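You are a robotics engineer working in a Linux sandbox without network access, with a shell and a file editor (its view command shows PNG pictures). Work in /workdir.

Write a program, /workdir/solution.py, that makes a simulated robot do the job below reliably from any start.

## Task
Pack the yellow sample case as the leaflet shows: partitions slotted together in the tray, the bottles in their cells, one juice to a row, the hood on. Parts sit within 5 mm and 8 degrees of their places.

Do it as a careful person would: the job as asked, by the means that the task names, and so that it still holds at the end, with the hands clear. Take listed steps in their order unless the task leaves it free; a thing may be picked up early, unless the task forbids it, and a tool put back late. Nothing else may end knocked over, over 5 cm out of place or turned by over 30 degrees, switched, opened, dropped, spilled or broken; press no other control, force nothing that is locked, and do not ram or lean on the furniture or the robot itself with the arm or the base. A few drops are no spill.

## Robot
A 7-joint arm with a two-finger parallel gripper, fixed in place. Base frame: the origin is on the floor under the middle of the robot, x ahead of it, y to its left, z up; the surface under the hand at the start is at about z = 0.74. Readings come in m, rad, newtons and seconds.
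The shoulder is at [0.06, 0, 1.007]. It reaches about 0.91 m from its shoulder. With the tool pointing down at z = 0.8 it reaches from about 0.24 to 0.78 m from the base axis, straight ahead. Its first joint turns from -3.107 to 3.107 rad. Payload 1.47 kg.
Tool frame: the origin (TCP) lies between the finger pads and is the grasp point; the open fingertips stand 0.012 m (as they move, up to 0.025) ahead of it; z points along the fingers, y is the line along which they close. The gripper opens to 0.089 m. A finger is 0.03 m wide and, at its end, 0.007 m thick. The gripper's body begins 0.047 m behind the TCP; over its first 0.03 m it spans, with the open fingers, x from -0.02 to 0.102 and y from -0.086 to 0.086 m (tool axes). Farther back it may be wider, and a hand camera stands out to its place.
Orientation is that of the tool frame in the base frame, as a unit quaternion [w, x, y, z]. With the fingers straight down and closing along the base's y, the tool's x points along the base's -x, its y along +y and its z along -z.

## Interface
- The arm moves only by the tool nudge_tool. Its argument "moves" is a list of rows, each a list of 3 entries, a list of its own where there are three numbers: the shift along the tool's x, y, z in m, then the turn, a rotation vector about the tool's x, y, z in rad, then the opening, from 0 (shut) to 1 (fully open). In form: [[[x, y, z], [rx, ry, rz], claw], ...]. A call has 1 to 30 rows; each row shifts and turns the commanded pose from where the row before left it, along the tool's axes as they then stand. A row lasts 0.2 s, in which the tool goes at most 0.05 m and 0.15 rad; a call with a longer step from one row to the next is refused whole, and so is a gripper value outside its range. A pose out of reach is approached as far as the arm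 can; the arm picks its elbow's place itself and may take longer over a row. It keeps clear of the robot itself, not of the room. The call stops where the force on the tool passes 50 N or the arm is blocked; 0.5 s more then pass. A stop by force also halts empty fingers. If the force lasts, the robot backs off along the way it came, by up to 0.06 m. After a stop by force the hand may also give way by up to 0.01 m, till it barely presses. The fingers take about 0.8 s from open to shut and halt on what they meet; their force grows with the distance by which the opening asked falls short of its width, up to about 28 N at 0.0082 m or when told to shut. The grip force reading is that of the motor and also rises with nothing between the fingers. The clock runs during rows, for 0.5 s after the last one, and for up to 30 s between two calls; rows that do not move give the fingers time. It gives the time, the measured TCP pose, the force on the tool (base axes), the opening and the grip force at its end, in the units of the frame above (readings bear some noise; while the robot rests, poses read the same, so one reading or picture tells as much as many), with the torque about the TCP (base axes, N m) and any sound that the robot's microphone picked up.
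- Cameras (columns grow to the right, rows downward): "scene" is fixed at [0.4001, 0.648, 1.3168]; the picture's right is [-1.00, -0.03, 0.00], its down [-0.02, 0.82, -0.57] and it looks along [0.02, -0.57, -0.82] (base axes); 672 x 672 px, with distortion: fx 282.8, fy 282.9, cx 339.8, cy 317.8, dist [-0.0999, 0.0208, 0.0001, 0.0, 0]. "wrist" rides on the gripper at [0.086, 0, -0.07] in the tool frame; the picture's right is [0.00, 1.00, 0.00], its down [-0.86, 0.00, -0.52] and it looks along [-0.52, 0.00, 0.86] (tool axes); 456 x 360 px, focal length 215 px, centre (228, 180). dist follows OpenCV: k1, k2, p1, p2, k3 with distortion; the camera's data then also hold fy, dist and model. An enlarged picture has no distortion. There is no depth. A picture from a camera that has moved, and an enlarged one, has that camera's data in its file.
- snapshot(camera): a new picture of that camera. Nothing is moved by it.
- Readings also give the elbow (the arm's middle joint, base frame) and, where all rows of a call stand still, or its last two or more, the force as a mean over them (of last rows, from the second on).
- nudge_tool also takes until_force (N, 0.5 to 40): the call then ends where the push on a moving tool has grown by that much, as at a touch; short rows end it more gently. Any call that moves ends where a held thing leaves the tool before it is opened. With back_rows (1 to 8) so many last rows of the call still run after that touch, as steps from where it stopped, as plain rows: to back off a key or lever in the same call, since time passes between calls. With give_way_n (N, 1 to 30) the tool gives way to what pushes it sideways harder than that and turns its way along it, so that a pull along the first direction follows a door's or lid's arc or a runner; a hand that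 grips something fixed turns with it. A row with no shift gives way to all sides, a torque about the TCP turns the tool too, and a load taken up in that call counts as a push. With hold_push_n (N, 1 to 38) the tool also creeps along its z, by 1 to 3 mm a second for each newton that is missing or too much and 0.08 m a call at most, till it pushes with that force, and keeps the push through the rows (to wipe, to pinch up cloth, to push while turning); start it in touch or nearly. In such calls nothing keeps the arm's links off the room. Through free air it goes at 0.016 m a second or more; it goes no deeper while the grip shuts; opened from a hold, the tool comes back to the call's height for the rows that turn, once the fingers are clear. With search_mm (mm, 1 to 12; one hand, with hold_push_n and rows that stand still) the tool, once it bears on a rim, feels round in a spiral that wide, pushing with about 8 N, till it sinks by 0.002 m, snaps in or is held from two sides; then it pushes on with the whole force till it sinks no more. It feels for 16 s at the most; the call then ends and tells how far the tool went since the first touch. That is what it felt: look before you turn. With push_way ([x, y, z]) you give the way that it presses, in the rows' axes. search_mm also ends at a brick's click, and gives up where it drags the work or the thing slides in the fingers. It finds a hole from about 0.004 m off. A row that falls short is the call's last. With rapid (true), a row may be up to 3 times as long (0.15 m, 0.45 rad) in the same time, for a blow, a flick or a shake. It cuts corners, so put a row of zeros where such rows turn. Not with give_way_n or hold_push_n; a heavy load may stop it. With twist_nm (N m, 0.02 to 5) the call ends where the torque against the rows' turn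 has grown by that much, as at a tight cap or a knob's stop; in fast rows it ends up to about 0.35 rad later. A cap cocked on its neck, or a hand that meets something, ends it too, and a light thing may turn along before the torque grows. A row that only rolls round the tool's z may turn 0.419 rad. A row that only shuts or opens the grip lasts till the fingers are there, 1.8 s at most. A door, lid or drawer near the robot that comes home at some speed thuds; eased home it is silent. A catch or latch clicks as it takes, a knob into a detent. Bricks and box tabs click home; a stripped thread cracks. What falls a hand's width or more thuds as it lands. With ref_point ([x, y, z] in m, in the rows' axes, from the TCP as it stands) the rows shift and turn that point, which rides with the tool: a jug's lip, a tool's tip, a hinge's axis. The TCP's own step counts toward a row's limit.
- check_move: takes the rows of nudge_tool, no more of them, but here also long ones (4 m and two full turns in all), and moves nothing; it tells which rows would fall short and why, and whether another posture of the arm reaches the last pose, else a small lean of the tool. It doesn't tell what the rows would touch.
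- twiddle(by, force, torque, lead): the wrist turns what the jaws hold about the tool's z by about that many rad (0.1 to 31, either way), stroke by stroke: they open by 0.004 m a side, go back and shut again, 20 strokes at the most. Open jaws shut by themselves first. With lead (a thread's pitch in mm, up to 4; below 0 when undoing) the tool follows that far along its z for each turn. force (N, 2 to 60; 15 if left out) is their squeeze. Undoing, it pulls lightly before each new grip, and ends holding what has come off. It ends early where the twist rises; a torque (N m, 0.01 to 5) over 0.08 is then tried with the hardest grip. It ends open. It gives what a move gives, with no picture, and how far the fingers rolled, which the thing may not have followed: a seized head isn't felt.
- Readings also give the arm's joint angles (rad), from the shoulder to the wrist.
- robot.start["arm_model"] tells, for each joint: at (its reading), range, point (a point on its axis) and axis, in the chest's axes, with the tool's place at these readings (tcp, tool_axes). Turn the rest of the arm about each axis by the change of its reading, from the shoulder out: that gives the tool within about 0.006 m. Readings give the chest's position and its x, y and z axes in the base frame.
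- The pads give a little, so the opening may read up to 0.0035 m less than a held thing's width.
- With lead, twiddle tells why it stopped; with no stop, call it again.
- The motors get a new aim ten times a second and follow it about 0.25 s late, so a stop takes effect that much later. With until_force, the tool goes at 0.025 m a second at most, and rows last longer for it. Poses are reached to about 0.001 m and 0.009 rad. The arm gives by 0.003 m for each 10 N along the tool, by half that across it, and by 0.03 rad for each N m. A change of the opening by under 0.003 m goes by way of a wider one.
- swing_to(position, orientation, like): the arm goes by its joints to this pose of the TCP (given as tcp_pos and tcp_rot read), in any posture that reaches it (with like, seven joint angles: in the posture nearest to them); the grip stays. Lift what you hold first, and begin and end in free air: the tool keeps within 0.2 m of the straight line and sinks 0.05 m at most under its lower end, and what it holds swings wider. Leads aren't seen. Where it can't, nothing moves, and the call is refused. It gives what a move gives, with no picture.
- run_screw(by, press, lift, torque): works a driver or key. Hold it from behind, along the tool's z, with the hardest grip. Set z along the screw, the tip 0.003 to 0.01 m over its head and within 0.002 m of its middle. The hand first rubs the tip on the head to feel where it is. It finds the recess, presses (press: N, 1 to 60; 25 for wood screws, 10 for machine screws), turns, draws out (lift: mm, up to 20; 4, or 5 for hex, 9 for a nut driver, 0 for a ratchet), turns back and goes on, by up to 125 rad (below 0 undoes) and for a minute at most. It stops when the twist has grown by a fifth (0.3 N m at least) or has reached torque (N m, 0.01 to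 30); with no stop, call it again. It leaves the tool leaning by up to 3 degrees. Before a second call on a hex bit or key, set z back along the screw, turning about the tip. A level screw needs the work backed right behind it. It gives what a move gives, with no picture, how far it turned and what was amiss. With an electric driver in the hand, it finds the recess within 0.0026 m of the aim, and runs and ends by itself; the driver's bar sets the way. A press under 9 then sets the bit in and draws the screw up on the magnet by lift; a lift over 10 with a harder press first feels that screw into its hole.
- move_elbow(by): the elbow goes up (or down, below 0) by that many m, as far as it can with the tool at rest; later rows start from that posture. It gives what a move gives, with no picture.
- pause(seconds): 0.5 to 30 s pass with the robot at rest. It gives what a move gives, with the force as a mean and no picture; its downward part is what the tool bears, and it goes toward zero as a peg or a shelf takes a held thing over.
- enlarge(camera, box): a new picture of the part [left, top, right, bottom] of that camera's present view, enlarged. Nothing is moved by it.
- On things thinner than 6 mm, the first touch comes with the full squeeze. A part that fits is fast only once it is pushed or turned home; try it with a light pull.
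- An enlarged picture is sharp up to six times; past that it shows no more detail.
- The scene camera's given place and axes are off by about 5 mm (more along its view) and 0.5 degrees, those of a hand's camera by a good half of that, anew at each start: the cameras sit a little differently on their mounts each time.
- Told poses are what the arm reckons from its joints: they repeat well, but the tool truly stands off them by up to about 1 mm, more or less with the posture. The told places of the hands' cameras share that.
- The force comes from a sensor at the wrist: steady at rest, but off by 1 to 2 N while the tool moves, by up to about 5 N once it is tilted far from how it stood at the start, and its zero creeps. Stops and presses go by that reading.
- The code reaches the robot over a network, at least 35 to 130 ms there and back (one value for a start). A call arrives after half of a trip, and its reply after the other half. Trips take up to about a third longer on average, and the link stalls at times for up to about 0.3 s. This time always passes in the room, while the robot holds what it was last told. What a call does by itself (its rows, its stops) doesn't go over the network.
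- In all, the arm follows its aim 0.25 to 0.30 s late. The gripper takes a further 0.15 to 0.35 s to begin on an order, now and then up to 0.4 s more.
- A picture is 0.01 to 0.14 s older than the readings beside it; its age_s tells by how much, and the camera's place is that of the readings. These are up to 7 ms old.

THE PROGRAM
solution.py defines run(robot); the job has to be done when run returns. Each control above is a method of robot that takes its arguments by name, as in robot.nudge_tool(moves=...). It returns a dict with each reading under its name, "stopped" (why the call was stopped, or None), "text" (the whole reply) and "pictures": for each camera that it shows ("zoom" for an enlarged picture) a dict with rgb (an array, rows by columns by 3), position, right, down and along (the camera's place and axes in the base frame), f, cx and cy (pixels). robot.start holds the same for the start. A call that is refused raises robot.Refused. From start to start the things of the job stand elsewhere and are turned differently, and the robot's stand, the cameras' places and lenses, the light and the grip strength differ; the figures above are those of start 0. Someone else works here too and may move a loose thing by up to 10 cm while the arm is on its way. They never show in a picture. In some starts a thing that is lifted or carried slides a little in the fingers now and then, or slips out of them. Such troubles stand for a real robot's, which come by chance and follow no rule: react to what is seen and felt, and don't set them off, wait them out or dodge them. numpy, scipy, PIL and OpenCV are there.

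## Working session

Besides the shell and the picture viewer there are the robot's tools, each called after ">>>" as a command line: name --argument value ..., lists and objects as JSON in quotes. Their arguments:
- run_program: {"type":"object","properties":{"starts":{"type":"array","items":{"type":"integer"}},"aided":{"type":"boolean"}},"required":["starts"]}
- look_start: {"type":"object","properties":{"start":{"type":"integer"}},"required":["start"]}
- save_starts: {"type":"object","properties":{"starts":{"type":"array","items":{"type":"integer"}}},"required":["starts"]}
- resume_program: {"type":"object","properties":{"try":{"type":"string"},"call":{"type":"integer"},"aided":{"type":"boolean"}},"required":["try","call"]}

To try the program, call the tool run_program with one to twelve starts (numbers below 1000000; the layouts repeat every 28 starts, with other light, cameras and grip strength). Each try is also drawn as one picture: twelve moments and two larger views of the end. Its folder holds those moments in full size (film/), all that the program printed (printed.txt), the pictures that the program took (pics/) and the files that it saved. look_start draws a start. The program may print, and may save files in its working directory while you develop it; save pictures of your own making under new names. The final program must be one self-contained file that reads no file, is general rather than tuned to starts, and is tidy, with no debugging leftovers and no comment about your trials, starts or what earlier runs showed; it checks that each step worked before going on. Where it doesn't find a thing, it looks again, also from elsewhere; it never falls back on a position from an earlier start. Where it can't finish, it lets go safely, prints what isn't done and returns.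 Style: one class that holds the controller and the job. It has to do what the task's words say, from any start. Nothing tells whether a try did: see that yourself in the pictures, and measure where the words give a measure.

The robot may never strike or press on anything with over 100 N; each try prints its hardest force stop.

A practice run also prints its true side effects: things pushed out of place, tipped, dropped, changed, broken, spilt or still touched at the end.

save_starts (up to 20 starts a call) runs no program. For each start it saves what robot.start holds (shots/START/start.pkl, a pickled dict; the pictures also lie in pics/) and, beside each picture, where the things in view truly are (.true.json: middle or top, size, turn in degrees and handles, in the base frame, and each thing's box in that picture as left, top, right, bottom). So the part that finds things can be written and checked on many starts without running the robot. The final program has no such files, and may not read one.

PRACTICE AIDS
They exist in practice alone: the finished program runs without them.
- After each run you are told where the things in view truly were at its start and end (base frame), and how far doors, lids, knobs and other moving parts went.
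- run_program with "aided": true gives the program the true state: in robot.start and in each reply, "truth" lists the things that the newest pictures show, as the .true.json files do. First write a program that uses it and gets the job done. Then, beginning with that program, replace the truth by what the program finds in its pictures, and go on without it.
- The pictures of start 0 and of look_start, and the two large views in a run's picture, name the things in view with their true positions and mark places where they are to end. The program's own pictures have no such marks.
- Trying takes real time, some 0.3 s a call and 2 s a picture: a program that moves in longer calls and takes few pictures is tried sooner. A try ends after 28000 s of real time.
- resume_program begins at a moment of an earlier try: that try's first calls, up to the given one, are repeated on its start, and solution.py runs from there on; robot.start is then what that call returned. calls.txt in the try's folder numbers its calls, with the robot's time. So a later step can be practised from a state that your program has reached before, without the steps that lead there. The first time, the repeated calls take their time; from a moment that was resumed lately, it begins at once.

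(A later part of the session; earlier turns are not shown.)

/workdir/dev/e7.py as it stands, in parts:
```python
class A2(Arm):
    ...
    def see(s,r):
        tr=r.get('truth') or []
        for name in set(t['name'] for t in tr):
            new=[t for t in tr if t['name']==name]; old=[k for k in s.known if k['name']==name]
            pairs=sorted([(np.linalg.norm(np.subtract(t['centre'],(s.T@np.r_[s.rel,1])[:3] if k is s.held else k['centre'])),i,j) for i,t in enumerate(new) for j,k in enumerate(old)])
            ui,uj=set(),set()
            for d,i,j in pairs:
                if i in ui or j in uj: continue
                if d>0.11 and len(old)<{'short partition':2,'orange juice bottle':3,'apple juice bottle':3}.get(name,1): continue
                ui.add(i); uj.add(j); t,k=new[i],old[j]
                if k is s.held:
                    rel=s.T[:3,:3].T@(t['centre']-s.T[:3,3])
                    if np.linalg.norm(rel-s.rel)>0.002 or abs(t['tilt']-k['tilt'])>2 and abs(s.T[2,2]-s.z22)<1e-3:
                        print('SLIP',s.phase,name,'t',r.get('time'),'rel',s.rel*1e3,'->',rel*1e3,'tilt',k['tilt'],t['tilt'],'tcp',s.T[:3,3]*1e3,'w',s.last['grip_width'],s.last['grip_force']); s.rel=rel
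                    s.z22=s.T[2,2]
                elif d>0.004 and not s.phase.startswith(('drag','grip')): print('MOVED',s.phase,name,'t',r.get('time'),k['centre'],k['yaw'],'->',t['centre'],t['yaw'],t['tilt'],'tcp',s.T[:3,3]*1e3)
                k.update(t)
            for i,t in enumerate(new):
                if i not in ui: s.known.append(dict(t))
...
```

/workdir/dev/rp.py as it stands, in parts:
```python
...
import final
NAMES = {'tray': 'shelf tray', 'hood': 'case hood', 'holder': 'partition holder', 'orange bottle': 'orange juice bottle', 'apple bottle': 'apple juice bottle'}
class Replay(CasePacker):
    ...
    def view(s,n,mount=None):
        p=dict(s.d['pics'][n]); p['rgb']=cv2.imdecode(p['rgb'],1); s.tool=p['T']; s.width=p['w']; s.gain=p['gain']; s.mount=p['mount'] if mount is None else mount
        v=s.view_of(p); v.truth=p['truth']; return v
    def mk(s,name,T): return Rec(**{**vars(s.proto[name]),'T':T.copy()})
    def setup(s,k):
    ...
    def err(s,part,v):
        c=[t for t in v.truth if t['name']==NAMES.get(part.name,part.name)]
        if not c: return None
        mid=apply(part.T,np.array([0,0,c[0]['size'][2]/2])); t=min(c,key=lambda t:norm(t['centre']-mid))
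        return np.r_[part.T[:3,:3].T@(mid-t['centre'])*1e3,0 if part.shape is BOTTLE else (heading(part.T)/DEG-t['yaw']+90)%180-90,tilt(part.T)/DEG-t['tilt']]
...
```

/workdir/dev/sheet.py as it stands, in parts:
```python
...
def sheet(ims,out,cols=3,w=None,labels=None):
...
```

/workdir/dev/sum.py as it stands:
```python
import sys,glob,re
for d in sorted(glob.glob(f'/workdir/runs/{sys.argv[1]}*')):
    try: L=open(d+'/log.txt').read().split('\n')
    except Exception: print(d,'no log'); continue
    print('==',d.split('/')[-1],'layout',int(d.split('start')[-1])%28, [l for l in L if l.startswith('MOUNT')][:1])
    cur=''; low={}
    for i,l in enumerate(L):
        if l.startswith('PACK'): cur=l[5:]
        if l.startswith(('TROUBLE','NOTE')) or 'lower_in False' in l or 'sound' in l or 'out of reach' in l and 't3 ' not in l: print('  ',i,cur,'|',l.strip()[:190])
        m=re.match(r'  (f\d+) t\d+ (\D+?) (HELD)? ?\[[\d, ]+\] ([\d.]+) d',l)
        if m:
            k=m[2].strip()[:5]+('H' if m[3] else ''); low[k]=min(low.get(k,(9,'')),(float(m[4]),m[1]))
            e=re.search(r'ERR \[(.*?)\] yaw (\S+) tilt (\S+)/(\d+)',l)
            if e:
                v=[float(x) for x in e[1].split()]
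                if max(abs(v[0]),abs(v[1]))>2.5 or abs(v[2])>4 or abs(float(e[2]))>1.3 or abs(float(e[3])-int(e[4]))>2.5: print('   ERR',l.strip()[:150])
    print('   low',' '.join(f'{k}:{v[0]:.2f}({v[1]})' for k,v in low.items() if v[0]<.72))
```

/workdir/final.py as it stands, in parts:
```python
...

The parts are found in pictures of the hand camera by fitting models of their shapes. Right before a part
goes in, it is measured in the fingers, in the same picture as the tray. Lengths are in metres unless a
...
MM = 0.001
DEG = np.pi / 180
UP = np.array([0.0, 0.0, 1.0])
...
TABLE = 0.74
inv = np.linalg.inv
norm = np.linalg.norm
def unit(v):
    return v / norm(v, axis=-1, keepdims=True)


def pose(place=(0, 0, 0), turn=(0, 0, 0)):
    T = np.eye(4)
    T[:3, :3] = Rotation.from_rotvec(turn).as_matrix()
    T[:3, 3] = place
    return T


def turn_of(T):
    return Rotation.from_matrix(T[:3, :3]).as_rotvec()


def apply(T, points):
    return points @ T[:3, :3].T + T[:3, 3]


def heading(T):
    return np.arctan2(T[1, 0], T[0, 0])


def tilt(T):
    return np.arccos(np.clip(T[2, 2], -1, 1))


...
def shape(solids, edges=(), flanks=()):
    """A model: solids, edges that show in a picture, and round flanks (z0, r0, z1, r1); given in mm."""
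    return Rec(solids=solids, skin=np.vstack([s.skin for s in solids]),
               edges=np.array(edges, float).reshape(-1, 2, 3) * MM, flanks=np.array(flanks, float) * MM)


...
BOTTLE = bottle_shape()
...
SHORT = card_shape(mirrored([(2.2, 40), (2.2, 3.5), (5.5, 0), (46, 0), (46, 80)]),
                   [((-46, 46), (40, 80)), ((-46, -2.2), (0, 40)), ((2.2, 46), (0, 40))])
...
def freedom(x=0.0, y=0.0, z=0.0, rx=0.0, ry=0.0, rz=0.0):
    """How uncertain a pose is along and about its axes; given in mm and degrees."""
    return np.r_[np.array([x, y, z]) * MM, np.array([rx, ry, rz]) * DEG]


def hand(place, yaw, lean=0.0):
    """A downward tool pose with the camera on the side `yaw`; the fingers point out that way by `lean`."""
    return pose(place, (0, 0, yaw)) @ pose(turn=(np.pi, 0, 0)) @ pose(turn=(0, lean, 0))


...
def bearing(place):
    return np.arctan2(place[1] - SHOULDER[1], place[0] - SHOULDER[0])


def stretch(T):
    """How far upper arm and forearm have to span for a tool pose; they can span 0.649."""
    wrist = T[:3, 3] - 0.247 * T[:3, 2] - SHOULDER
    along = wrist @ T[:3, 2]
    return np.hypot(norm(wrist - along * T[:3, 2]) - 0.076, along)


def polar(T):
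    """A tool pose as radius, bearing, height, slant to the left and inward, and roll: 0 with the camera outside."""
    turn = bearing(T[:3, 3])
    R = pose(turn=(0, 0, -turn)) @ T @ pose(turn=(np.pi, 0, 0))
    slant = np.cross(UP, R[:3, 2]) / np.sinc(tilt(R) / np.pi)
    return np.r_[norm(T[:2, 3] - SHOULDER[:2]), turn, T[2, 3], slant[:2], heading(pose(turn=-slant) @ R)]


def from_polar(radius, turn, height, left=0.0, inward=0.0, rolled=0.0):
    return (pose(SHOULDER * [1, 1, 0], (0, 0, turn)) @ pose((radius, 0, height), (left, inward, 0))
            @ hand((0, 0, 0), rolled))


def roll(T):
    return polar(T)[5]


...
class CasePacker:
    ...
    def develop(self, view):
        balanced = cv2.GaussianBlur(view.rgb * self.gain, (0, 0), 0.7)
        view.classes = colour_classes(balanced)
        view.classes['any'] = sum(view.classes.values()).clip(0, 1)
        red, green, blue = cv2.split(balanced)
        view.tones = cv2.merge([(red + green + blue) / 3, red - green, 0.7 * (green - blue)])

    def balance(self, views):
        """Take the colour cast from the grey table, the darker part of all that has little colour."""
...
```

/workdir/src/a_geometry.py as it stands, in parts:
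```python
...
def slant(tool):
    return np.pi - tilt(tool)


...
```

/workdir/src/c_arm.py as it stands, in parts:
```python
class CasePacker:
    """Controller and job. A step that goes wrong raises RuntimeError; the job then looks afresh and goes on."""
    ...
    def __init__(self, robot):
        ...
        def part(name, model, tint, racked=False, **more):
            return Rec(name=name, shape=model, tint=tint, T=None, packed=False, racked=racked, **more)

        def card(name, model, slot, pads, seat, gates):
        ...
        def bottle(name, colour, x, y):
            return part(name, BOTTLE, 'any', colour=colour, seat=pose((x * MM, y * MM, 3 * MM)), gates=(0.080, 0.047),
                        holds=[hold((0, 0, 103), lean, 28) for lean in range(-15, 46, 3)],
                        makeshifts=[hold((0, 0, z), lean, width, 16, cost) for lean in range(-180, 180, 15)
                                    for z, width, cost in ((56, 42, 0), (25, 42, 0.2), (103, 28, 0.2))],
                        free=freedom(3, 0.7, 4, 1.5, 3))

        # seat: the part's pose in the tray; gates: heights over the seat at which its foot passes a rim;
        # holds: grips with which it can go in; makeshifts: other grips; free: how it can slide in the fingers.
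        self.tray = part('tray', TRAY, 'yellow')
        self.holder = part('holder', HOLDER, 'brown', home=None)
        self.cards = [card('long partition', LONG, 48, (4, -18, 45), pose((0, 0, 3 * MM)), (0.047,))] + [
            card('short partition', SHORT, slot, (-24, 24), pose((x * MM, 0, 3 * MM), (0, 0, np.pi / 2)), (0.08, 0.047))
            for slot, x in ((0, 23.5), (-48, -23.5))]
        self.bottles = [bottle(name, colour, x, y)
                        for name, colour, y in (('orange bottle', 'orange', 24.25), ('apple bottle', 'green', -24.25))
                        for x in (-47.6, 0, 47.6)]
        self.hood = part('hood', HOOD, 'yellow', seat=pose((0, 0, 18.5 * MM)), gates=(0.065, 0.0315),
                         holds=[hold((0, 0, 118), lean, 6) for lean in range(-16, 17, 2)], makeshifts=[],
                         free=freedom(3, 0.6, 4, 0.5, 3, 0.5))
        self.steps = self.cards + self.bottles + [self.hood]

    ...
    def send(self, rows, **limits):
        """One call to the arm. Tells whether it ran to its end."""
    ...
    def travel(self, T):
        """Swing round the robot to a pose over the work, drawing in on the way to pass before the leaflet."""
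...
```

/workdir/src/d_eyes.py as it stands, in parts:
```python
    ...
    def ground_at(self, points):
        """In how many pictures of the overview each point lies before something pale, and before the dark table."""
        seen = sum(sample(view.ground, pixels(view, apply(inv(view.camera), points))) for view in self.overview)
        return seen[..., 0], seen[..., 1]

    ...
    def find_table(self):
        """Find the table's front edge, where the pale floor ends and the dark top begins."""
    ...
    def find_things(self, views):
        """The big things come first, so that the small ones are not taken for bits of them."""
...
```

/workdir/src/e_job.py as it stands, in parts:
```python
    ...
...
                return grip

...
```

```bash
        """The part's pose in the tray, turned so that the hand can put it there with that hold; or None."""
        entry = part.gates[-1 if part is self.hood else 0] + 0.005
        seats = [S for S in self.turns_of(part, self.tray.T @ part.seat) if self.can_reach(S @ hold.T, entry)]
        for S in sorted(seats, key=lambda S: abs(roll(S @ hold.T))):
            if self.hand_room(S @ hold.T, hold.width + 0.01, [part]) > 0:
                return inv(self.tray.T) @ S

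    def best_grip(self, part):
        """The best grip with which a part can go straight into the tray; or None."""
        lies = part.tint == 'brown' and tilt(part.T) > 40 * DEG
        for grip in self.grips(part, part.holds, tips=(0, 12, 25) if lies else (0,)):
            grip.seat = self.seat_for(part, grip.hold)
            if grip.seat is not None:
                return grip

    def free_spots(self, turns):
        """Poses on bare table, turned by these angles from their bearing; roomy and near ones first."""
        spots = apply(self.table, np.array(list(product(np.arange(0.07, 0.5, 0.035), np.arange(-0.7, 0.7, 0.035), [0]))))
        spots = spots[abs(norm(spots[:, :2] - SHOULDER[:2], axis=1) - 0.5) < 0.17]
        taken = np.vstack([apply(p.T, p.shape.skin) for p in self.known() if p is not self.held])
        room = cKDTree(taken[:, :2]).query(spots[:, :2])[0]
        merit = np.minimum(room, 0.13) - 0.12 * norm(spots - self.tool[:3, 3], axis=1)
        spots = [s for s in spots[np.argsort(-merit)[:80]] if self.on_table(s + np.array(circle(0, 0.065, 12)))]
        return [pose(spot, (0, 0, bearing(spot) + turn * DEG)) for spot in spots[:20] for turn in turns]

    def resting_places(self, part):
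        """Where a stray part could be put, the better kind first: the holds to take it by, how it would rest,
        the spots, and the hold by which it is then to be taken, if that needs room."""
        if part.shape is BOTTLE:
            yield part.makeshifts, np.eye(4), self.free_spots(range(0, 360, 30)), None
            for way in (1, -1):
                rest = LYING @ pose(turn=(0, 0, (1 - way) * np.pi / 2))
                yield part.makeshifts, rest, self.free_spots((180, 135, -135, 90, -90)), hold((0, 0, 56), 45 * way, 66)
        if part.tint == 'brown':
            edge = [self.table @ pose((0.011, y, 0), (0, 0, np.pi)) for y in np.arange(-0.6, 0.6, 0.02)]
            edge = [T for T in sorted(edge, key=lambda T: norm(T[:3, 3] - part.T[:3, 3]))
                    if self.on_table(apply(T, np.array(list(product((-0.01, -0.06), (-0.12, 0, 0.12), [0])))))]
            for way in (1, -1):
                pinch = Rec(T=pose(turn=(-way * 25 * DEG, 0, 0)) @ part.holds[8].T, width=0.082)
                yield part.edge_holds, FLAT @ pose(turn=(0, 0, (1 - way) * np.pi / 2)), edge, pinch

    def spot_for(self, part, hold, rest, spots, later=None):
        """The first of the spots at which the part can be set down with that hold; or None."""
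        for spot in spots:
            T = spot @ rest
            if (self.can_reach(T @ hold.T) and (later is None or self.can_reach(T @ later.T))
                    and self.room_for(part.shape.solids, T, [part]) > 0.02
                    and all(self.hand_room(T @ way.T, min(way.width + 0.024, 0.088), [part]) > 0.006
                            for way in (hold, later) if way)):
                return T

    def plan_move(self, part):
        """A grip on a stray part and a pose to bring it to, in which it is easier to take; or None."""
        for holds, rest, spots, later in self.resting_places(part):
            tried = []
            for grip in self.grips(part, holds, rest):
                if not any(grip.hold is way for way in tried):
                    tried.append(grip.hold)
                    T = self.spot_for(part, grip.hold, rest, spots, later)
                    if T is not None:
                        return grip, T

    # ---------------------------------------------------------------- taking a part

    def take(self, part, grip):
        """Grip a part that has just been located."""
        self.set_opening(grip.opening)
        self.go(grip.tool @ pose((0, 0, -0.045)))
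        if grip.hold.width > 0.05:  # the fingertips feel for the table and clear it again
            self.line(grip.tool @ pose((0, 0, -0.008)), self.GENTLE)
            if not self.feel(grip.tool @ pose((0, 0, 0.004)), self.CREEP, 3):
                self.line(self.tool @ pose((0, 0, -self.LIFT)))
        elif not self.feel(grip.tool, self.GENTLE, 6):
            raise RuntimeError(f'the fingers met something beside the {part.name}')
        missed_by = (inv(grip.tool) @ self.tool)[:3, 3] * [1, 0, 1]
        self.grasp(part, inv(grip.hold.T @ pose(missed_by)), grip.hold.width)

    def lift(self):
        self.held.racked = False
        self.line(raised(self.tool, 0.025), self.GENTLE)
        self.rise()

    def set_down(self, T):
        """Carry the held part to a pose on the table, lower it till it touches, and let go."""
        tool = T @ inv(self.grip)
        self.go(raised(tool, 0.035))
        self.feel(raised(tool, -0.003), 0.004, 3)
        self.release(0.024)
        self.rise()

    def put_aside(self):
        """Set the held part on a free spot; a partition is set on edge at a slant, from where it sinks flat."""
        part = self.held
        way = Rec(T=inv(self.grip), width=self.grip_width)
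        rest = np.eye(4)
        if part.tint == 'brown':
            rest = pose(turn=(30 * DEG * (self.grip_width < 0.05), 0, 0)) @ hand((0, 0, 0), 0) @ self.grip
            skin = apply(rest, part.shape.skin)
            rest = pose(-np.r_[skin[:, :2].mean(0), skin[:, 2].min() - 2 * MM]) @ rest
        T = self.spot_for(part, way, rest, self.free_spots((0, 45, -45, 90, -90, 135, -135, 180)))
        if T is None:
            raise RuntimeError(f'there is no room to put the {part.name} down')
        self.set_down(T)

    def move_bottle_from(self, points):
        """Make room by putting aside the loose bottle that stands nearest to the points."""
        loose = [b for b in self.bottles if b.T is not None and not b.packed and self.stands(b)]
        gaps = [norm((points - b.T[:3, 3])[:, :2], axis=1).min() for b in loose]
        if min(gaps, default=1) > 0.17:
            raise RuntimeError('there is no room to work in')
        bottle = loose[np.argmin(gaps)]
        self.locate(bottle)
        grip = self.best_grip(bottle)
        if grip is None:
            raise RuntimeError('a bottle that is in the way cannot be taken')
        self.take(bottle, grip)
        self.lift()
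        self.put_aside()

    def way_free(self, shift):
        """Whether the holder, with its partitions, can be pushed that far over the table."""
        rack = [self.holder] + self.racked()
        rim = apply(pose(shift) @ self.holder.T, np.array(list(product((-0.03, 0.03), (-0.05, 0.05), [0]))))
        return self.on_table(rim) and all(self.room_for(p.shape.solids, pose(t * shift) @ p.T, rack) > 0.004
                                          for p in rack for t in (0.25, 0.5, 0.75, 1))

    def push_holder(self, shift):
        """Slide the holder across its slots by the partition that is in the fingers."""
        if not self.feel(pose(shift) @ self.tool, 0.005, 8):
            raise RuntimeError('the holder sticks')
        self.holder.T = pose(shift) @ self.holder.T
        self.fill_rack()

    def draw_holder_in(self, card):
        """Draw the holder toward the robot until that partition can be reached."""
        across = self.holder.T[:3, 1] * np.sign(self.holder.T[:3, 1] @ (SHOULDER - self.holder.T[:3, 3]))
        nearest = min(self.racked(), key=lambda other: norm(other.T[:3, 3] - SHOULDER))
        for way in np.arange(0.012, 0.16, 0.004):
            if any(self.can_reach(T @ way_to_hold.T) for way_to_hold in card.holds[8:13]
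                   for T in self.turns_of(card, pose((way - 0.006) * across) @ card.T)):
                break
        if not self.way_free(way * across):
            return self.move_bottle_from(apply(pose(way * across) @ self.holder.T, HOLDER.skin))
        self.locate(nearest)
        grip = self.best_grip(nearest)
        if grip is None:
            raise RuntimeError('the holder is out of reach')
        self.take(nearest, grip)
        self.push_holder(way * across)
        self.release(0.02)

    def ease(self, part):
        """Do one thing that makes a part easier to take."""
        if part.racked:
            return self.draw_holder_in(part)
        plan = self.plan_move(part)
        if plan:
            self.take(part, plan[0])
            self.lift()
            return self.set_down(plan[1])
        grip = next(self.grips(part, part.makeshifts, part.T), None) if part.tint == 'brown' else None
        if grip:
            self.take(part, grip)
            self.lift()
            return self.put_aside()
        self.move_bottle_from(apply(part.T, part.shape.skin))

    def fetch(self, part):
        """Find a part, make it ready to be taken if need be, and lift it. Gives its seat, or None if it is in."""
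        for _ in range(6):
            self.locate(part)
            if self.seated(part):
                return None
            grip = self.best_grip(part)
            if grip:
                break
            self.ease(part)
        else:
            raise RuntimeError(f'the {part.name} cannot be taken')
        self.take(part, grip)
        if self.racked() == [part]:
            back = self.holder.T[:3, 1] * (self.holder.T[:3, 1] @ (self.holder.home - self.holder.T)[:3, 3])
            if norm(back) > 0.015 and self.way_free(back):
                self.push_holder(back)
        self.lift()

    # ---------------------------------------------------------------- putting a part in

    def over_seat(self, seat, height):
        """The tool pose that holds the part straight, that high over its seat."""
        return raised(self.tray.T @ seat, height) @ inv(self.grip)

    def aim(self, part, T, doubt):
        """Hold the part near a tool pose over its seat, and measure both it and the tray."""
        if part is self.hood:  # it hides the tray unless it is drawn back
            edge = apply(T @ self.grip, np.array([0.0835, 0, 0.1015]))
            camera = T @ self.mount
            ray = unit(edge - camera[:3, 3]) + unit(camera[:3, :3] @ [0, -0.8, 1])
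            seen = camera[:3, 3] + ray * (TABLE + 0.05 - camera[2, 3]) / ray[2]
            T = pose((apply(T @ self.grip, np.array([0.072, 0, 0])) - seen) * [1, 1, 0]) @ T
        views = [self.look_at([self.tray, part], T)]
        skin, in_hand = part.shape.skin, apply(self.grip, part.shape.skin)
        if part is self.hood:
            rim = apply(self.tray.T, TRAY.skin[TRAY.skin[:, 2] > 0.04])
            ahead = apply(inv(self.tool), rim)[:, 0]
            views.append(self.snap(rim[ahead > ahead.max() - 0.04]))
        elif part.tint == 'brown':
            for piece in (skin[:, 0] > skin[:, 0].max() - 0.012, (abs(in_hand[:, 0]) < 0.035) & (skin[:, 2] > 0.06)):
                views.append(self.snap(apply(part.T, skin[piece])))
        if self.fit_in_hand(part, views) < 0.5:
            self.put_aside()
            raise RuntimeError(f'the {part.name} has shifted too far in the fingers')
        self.grip = inv(self.tool) @ part.T
        if not self.fit_on_table(self.tray, views, doubt):
            raise RuntimeError('the tray is not where it was')

    def lower_in(self, part, seat):
        """Lower the held part into its seat, feeling at each rim whether it passes. Tells whether it is home."""
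        self.line(self.over_seat(seat, part.gates[0] + 0.005), self.GENTLE)
        unloaded = self.rest()
        for gate in part.gates:
            if not (self.feel(self.over_seat(seat, gate + 0.004), 0.005, 4)
                    and self.feel(self.over_seat(seat, gate - 0.004), self.CREEP, 4)
                    and self.rest() < unloaded + 1.5):
                return False
        if self.feel(self.over_seat(seat, 0.006), 0.005, 4):
            self.feel(self.over_seat(seat, -0.002), self.CREEP, 3)
        return part.T[2, 3] < TABLE + seat[2, 3] + 0.012

    def put_in(self, part):
        """Carry the held part to the tray and seat it."""
        if self.tray.T is None:
            raise RuntimeError('the tray was not found')
        seat = self.seat_for(part, Rec(T=inv(self.grip), width=self.grip_width))
        above = max(part.gates[0] + 0.03, 0.125 - part.seat[2, 3])
        if seat is not None:
            self.aim(part, self.over_seat(seat, above), 6)
            for _ in range(4):
                self.aim(part, self.over_seat(seat, above if part is self.hood else part.gates[0] + 0.012), 2)
                if self.lower_in(part, seat):
                    self.release()
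                    self.line(raised(self.tool, 0.04), self.GENTLE)
                    return
                self.line(raised(self.tool, TABLE + seat[2, 3] + above - part.T[2, 3]), self.GENTLE)
        self.put_aside()
        raise RuntimeError(f'the {part.name} does not go in')

    def seated(self, part):
        """Whether a part, as it was last measured, sits in its place."""
        D = inv(self.tray.T @ part.seat) @ part.T
        turned = abs(np.sin(heading(D))) * (part.shape is not BOTTLE)
        return norm(apply(D, part.shape.middle) - part.shape.middle) < 0.0045 and max(tilt(D), turned) < 5 * DEG

    def check_seats(self, parts, views):
        """See in the views whether the parts sit in their places."""
        if parts != [self.hood] and not self.fit_on_table(self.tray, views, 3):
            raise RuntimeError('the tray is not where it was')
        for part in parts:
            part.packed, part.T = False, self.tray.T @ part.seat
            support = self.fit(part, views, freedom(1.5, 1.5, 3, 1.5, 1.5, 1 * (part.shape is not BOTTLE)))
            part.packed = support > 0.45 and self.seated(part)
            if not part.packed:
                raise RuntimeError(f'the {part.name} does not sit right')

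    # ---------------------------------------------------------------- the job

    def pack(self, part):
        if part is self.hood and not self.held:
            self.check_seats(self.steps[:-1], self.look_round(self.tray, ((-0.8, 0.22), (0.8, 0.22))))
        if self.held is not part:
            self.fetch(part)
        if not self.held:
            part.packed = True
            return
        self.put_in(part)
        aside = pose((0, 0.03 * (part.tint == 'brown'), 0))
        self.check_seats([part], [self.look_at([self.tray, part], raised(self.tool, 0.04) @ aside)])

    def next_step(self):
        if (self.mount == self.MOUNT).all():
            return self.calibrate()
        part = next(part for part in self.steps if not part.packed)
        if self.held and self.held is not part:
            return self.put_aside()
        self.pack(part)

    def work(self):
        """Do the steps in turn; after a mishap, get clear, look at everything again and go on."""
        mishaps, in_doubt = 0, True
        while not self.hood.packed:
            try:
                if in_doubt:
                    if self.held is self.hood:
                        self.put_aside()
                    self.survey()
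                self.next_step()
                in_doubt = False
            except (RuntimeError, self.robot.Refused) as mishap:
                mishaps, in_doubt = mishaps + 1, True
                print(f'{mishap}; looking again')
                if mishaps > self.PATIENCE:
                    return

    def let_go(self):
        """Leave nothing in the fingers: set it on a free spot, or else on what is beneath it."""
        try:
            self.put_aside()
        except RuntimeError:
            if self.held:
                self.feel(raised(self.tool, TABLE - apply(self.held.T, self.held.shape.skin)[:, 2].min()), 0.005, 3)
                self.release()

    def run(self):
        try:
            self.rise()
            start = polar(self.tool)
            self.travel(from_polar(*start[:5], np.clip(start[5], -1.5, 1.5)))
            self.take_readings(self.robot.move_elbow(by=0.1))
            self.work()
            if self.held:
                self.let_go()
            self.rise()
        except (RuntimeError, self.robot.Refused) as failure:
            print(failure)
        left = [part.name for part in self.steps if not part.packed]
        print('Not done: ' + ', '.join(left) if left else 'The case is packed.')


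def run(robot):
    CasePacker(robot).run()
EOF
sed -i 's/^    SPAN = 0.641/    LIFT = 1.8 * MM\n    PATIENCE = 10\n    SPAN = 0.641/' src/c_arm.py; grep -n "Rec" src/a_geometry.py | head -3
```

```text
9:from types import SimpleNamespace as Rec
65:    return Rec(corners=corners, planes=planes, skin=np.array(skin, float) * MM)
99:    return Rec(solids=solids, skin=skin, middle=(skin.min(0) + skin.max(0)) / 2,
```

```bash
cd /workdir && python - <<'EOF'
s=open('src/c_arm.py').read()
s=s.replace("""            card('short partition', SHORT, slot, (-24, 24), pose((x * MM, 0, 3 * MM), (0, 0, np.pi / 2)), (0.08, 0.047))
            for slot, x in ((0, 23.5), (-48, -23.5))]""","""            card(f'short partition {n}', SHORT, slot, (-24, 24), pose((x * MM, 0, 3 * MM), (0, 0, np.pi / 2)),
                 (0.080, 0.047)) for n, slot, x in ((1, 0, 23.5), (2, -48, -23.5))]""")
s=s.replace("""[bottle(name, colour, x, y)
                        for name, colour, y in (('orange bottle', 'orange', 24.25), ('apple bottle', 'green', -24.25))
                        for x in (-47.6, 0, 47.6)]""","""[bottle(f'{juice} bottle {n}', colour, 47.6 * (n - 2), y) for juice, colour, y
                        in (('orange', 'orange', 24.25), ('apple', 'green', -24.25)) for n in (1, 2, 3)]""")
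open('src/c_arm.py','w').write(s)
s=open('dev/rp.py').read()
s=s.replace("NAMES.get(part.name,part.name)","NAMES.get(part.name.rstrip(' 123'),part.name.rstrip(' 123'))")
s=s.replace("s.proto[name]","s.proto.get(name) or s.proto[name+' 1']")
s=s.replace("s.tool=p['T'];","s.tool=p['T']; s.held=None;")
open('dev/rp.py','w').write(s)
s=open('dev/sum.py').read()
s=s.replace("(\\D+?) (HELD)","([a-z ]+?)(?: \\d)? (HELD)").replace(" or 'out of reach' in l and 't3 ' not in l"," or 'out of reach' in l and i>0")
open('dev/sum.py','w').write(s)
EOF
cat > src/z_debug.py <<'EOF'


import pickle, traceback, time as clock
np.set_printoptions(suppress=True, precision=1, linewidth=200)
LOG = open('log.txt', 'w')
def log(*a): print(*a, file=LOG, flush=True)
NAMES = {'tray': 'shelf tray', 'hood': 'case hood', 'holder': 'partition holder', 'orange bottle': 'orange juice bottle', 'apple bottle': 'apple juice bottle'}
def brief(p): return None if p.T is None else '%s t%.0f h%.0f' % ((apply(p.T, p.shape.middle) * 1e3).round().astype(int).tolist(), tilt(p.T) / DEG, heading(p.T) / DEG)
class Debug(CasePacker):
    pics = []; fits = []; truth = []; time = 0; last = None; quiet = False; events = []; merits = []
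    def take_readings(self, reply):
        super().take_readings(reply); self.truth = reply.get('truth') or self.truth; self.time = reply['time']; self.last = reply
        if reply.get('stopped') or 'out of reach' in reply.get('text', '') or 'sound' in reply.get('text', ''):
            log('   t%.0f' % self.time, [l[:50] for l in reply['text'].split('\n') if l.startswith(('stopped', 'out of', 'sound'))], self.tool[:3, 3] * 1e3, self.force)
    def view_of(self, p):
        v = super().view_of(p); v.n = len(self.pics)
        self.pics.append(dict(rgb=cv2.imencode('.png', p['rgb'])[1], f=p['f'], cx=p['cx'], cy=p['cy'], T=self.tool.copy(), w=self.width, truth=self.truth, mount=self.mount.copy(), gain=self.gain, time=self.time)); return v
    def err(self, part):
        name = part.name.rstrip(' 123'); c = [t for t in self.truth if t['name'] == NAMES.get(name, name)]
        if not c or part.T is None: return ''
        mid = apply(part.T, part.shape.middle); t = min(c, key=lambda t: norm(t['centre'] - mid))
        return 'ERR %s yaw %.1f tilt %.1f/%d' % (part.T[:3, :3].T @ (mid - t['centre']) * 1e3, 0 if part.shape is BOTTLE or t['tilt'] > 20 else (heading(part.T) / DEG - t['yaw'] + 90) % 180 - 90, tilt(part.T) / DEG, t['tilt'])
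    def state(self):
        return dict(parts=[(p.name, None if p.T is None else p.T.copy(), p.packed, p.racked) for p in [self.tray, self.holder] + self.steps], table=self.table, overview=[v.n for v in self.overview], mount=self.mount.copy(), tool=self.tool.copy(), tone=self.table_tone, gain=self.gain, pic=len(self.pics))
    def event(self, kind, part=None):
        self.events.append(dict(self.state(), kind=kind, part=part and part.name)); return 'e%d' % (len(self.events) - 1)
    def note(self, part, T0, views, r, free=None, frame=None):
        D = inv(T0) @ part.T
        self.fits.append(dict(name=part.name, T0=T0, T=part.T.copy(), views=[v.n for v in views], free=free, frame=frame, support=r, held=part is self.held, mount=self.mount.copy(), others=[(p.name, p.T.copy()) for p in self.known() if p is not part]))
        log('  f%d t%.0f' % (len(self.fits) - 1, self.time), part.name, 'HELD' if part is self.held else '', [v.n for v in views], '%.2f' % r, 'd', D[:3, 3] * 1e3, turn_of(D) / DEG, self.err(part))
    def fit(self, part, views, free, frame=None, mount_free=freedom()):
        T0 = part.T.copy(); r = super().fit(part, views, free, frame, mount_free)
        if self.quiet: self.tried.append((r, views))
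        else: self.note(part, T0, views, r, free, frame)
        return r
    def fit_in_hand(self, part, views):
        T0 = part.T.copy(); self.quiet, self.tried = True, []; r = super().fit_in_hand(part, views); self.quiet = False; self.note(part, T0, views, r, part.free); return r
    def locate_stray(self, part):
        T0 = part.T.copy(); self.quiet, self.tried = True, []; e = self.event('stray', part)
        try: super().locate_stray(part)
        finally:
            self.quiet = False
            if self.tried and part.T is not None: self.note(part, T0, self.tried[-1][1], max(t[0] for t in self.tried[-20:]))
            log('NOTE stray', e, part.name, brief(part), self.err(part), 'f%d' % (len(self.fits) - 1))
    def seek(self, points, tint, views):
        T, m = super().seek(points, tint, views); self.merits.append('%s%.0f' % (tint[0], m * 100)); return T, m
    def survey(self):
        self.merits = []; super().survey(); log('SURVEY', self.event('survey'), [v.n for v in self.overview], ' '.join(self.merits), 'table %.0f %.1f' % (norm(self.table[:2, 3]) * 1e3, heading(self.table) / DEG))
        log('  ', '; '.join('%s %s' % (p.name[:5], brief(p)) for p in [self.tray, self.holder] + self.steps if not p.packed and not p.racked))
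    def calibrate(self):
        super().calibrate(); D = inv(self.MOUNT) @ self.mount; log('MOUNT', D[:3, 3] * 1e3, turn_of(D) * 1e3)
    def lower_in(self, part, seat):
        r = super().lower_in(part, seat); log('  lower_in', r, 'left %.1f' % ((part.T[2, 3] - TABLE - part.seat[2, 3]) * 1e3), self.force); return r
    def ease(self, part):
        log('NOTE ease', self.event('ease', part), part.name, 't%.0f' % self.time); super().ease(part)
    def set_down(self, T):
        log('NOTE set_down', self.held.name, T[:3, 3] * 1e3, 'tilt %.0f slant %.0f' % (tilt(T) / DEG, slant(T @ inv(self.grip)) / DEG)); super().set_down(T)
    def pack(self, part):
        log('PACK', part.name, 't%.0f' % self.time); super().pack(part)
    def next_step(self):
        try: super().next_step()
        except Exception as e: log('TROUBLE', 't%.0f' % self.time, str(e), [l.split()[-1] for l in traceback.format_exc().split('\n') if 'File' in l][4:]); raise
    def grasp(self, part, grip, width):
        try: super().grasp(part, grip, width)
        finally: log('NOTE' if slant(self.tool) > .5 or width > .03 else ' ', ' grasp', part.name, 'slant %.0f roll %.2f stretch %.3f w %.1f F %.1f z %.1f' % (slant(self.tool) / DEG, roll(self.tool), stretch(self.tool), self.width * 1e3, self.last['grip_force'], self.tool[2, 3] * 1e3), self.force)
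    DROPS = []
    def put_in(self, part):
        if part.name in self.DROPS:
            self.DROPS.remove(part.name); u = self.dice.uniform(0, 1.05) ** 1.3
            a, b = polar(self.tool), polar(hand(self.tray.T[:3, 3] * [1, 1, 0] + 1.01 * UP, bearing(self.tray.T[:3, 3])))
            self.travel(from_polar(*(a + (b - a) * u))); d = inv(self.tool)[:3, :3] @ (unit(from_polar(*b)[:3, 3] - from_polar(*a)[:3, 3]) * self.dice.uniform(0, .025) + self.dice.normal(size=3) * .004)
            r = self.dice.normal(size=3) * .025; self.held = None; part.T = None; self.claw = (self.width + .02) / .089
            self.send([(d, r)] * 3); log('NOTE test drop', part.name, self.tool[:3, 3] * 1e3); raise RuntimeError('test drop')
        super().put_in(part)
    def work(self):
        if self.DROPS: self.PATIENCE += len(self.DROPS)
        super().work()
def run(robot):
    d = Debug(robot); d.dice = np.random.default_rng(int(robot.start['pictures']['wrist']['rgb'].sum())); d.DROPS = list(SCENARIO)
    try: d.run()
    finally: pickle.dump(dict(pics=d.pics, fits=d.fits, events=d.events), open('dbg.pkl', 'wb'))
EOF
cat > mk.sh <<'EOF'
#!/bin/sh
# usage: mk.sh [final | "python list of parts to drop on purpose"]
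cd /workdir; cat src/a_*.py src/b_*.py src/c_*.py src/d_*.py src/e_*.py > final.py
if [ "$1" = final ]; then cp final.py solution.py; else cat final.py src/z_debug.py > solution.py; echo "SCENARIO = ${1:-[]}" >> solution.py; fi
python -c "import solution"
EOF
./mk.sh "['short partition 1', 'orange bottle 1', 'apple bottle 1']"
cat >> dev/rp.py <<'EOF'
class Scene(Replay):
    """restore the state at an event"""
    known=CasePacker.known
    def restore(s,k):
        e=s.d['events'][k]
        for n,T,pk,rk in e['parts']: p=s.proto[n]; p.T,p.packed,p.racked=T,pk,rk
        s.table,s.table_tone=e['table'],e['tone']; s.overview=[s.view(n,e['mount']) for n in e['overview']]; s.gain=e['gain']
        for v in s.overview:
            s.develop(v); bare=v.in_sight&(v.classes['any']<.3); bright=v.tones[...,0]>1.6*s.table_tone; v.ground=np.float32(np.dstack([bare&bright,bare&~bright]))
        s.tool=e['tool']; s.e=e; return s.proto.get(e['part'])
EOF
cat > dev/t1.py <<'EOF'
from rp import *
ims=[]
for d in sorted(glob.glob('/workdir/runs/017*')):
    r=Scene(d.split('/')[-1]); P=r.d['pics']; n=next(i for i,p in enumerate(P) if p['f']>220)
    V=[r.view(i,P[n+5]['mount']) for i in range(n)]; r.overview=V; r.balance(V)
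    for v in V:
        bare=v.in_sight&(v.classes['any']<.3); bright=v.tones[...,0]>1.6*r.table_tone; v.ground=np.float32(np.dstack([bare&bright,bare&~bright]))
    t=time.time(); r.find_table(); t1=time.time(); r.find_things(V); t2=time.time()
    g=[r.best_grip(p) for p in r.steps]; t3=time.time()
    print(d[-3:],'%.0f %.1f'%(norm(r.table[:2,3])*1e3,heading(r.table)/DEG),'%.1f %.1f %.1f'%(t1-t,t2-t1,t3-t2),[x and '%.0f/%.1f'%(slant(x.tool)/DEG,roll(x.tool)) for x in g])
    X,Y=np.meshgrid(np.arange(-.1,.7,.003),np.arange(-.7,.7,.003),indexing='ij'); pale,dark=r.ground_at(apply(r.table,np.dstack([X,Y,0*X])))
    im=(np.dstack([pale,dark,0*dark])/np.maximum(pale+dark,1)[...,None]*255).astype('u1'); im[33,::3]=(0,0,255); ims.append(im[::-1,::-1])
sheet(ims,'/tmp/s.png',3,w=467)
EOF
cd dev; python t1.py
```

```text
Traceback (most recent call last):
  File "/workdir/dev/t1.py", line 8, in <module>
    t=time.time(); r.find_table(); t1=time.time(); r.find_things(V); t2=time.time()
                                                   ~~~~~~~~~~~~~^^^
  File "/workdir/final.py", line 742, in find_things
    find(self.hood, HOOD.skin, 'yellow', least=0.4)
    ~~~~^^^^^^^^^^^^^^^^^^^^^^^^^^^^^^^^^^^^^^^^^^^
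  File "/workdir/final.py", line 739, in find
    self.claim([part] * (merit > least), views)
               ~~~~~~~^~~~~~~~~~~~~~~~~
TypeError: can't multiply sequence by non-int of type 'numpy.bool'
```

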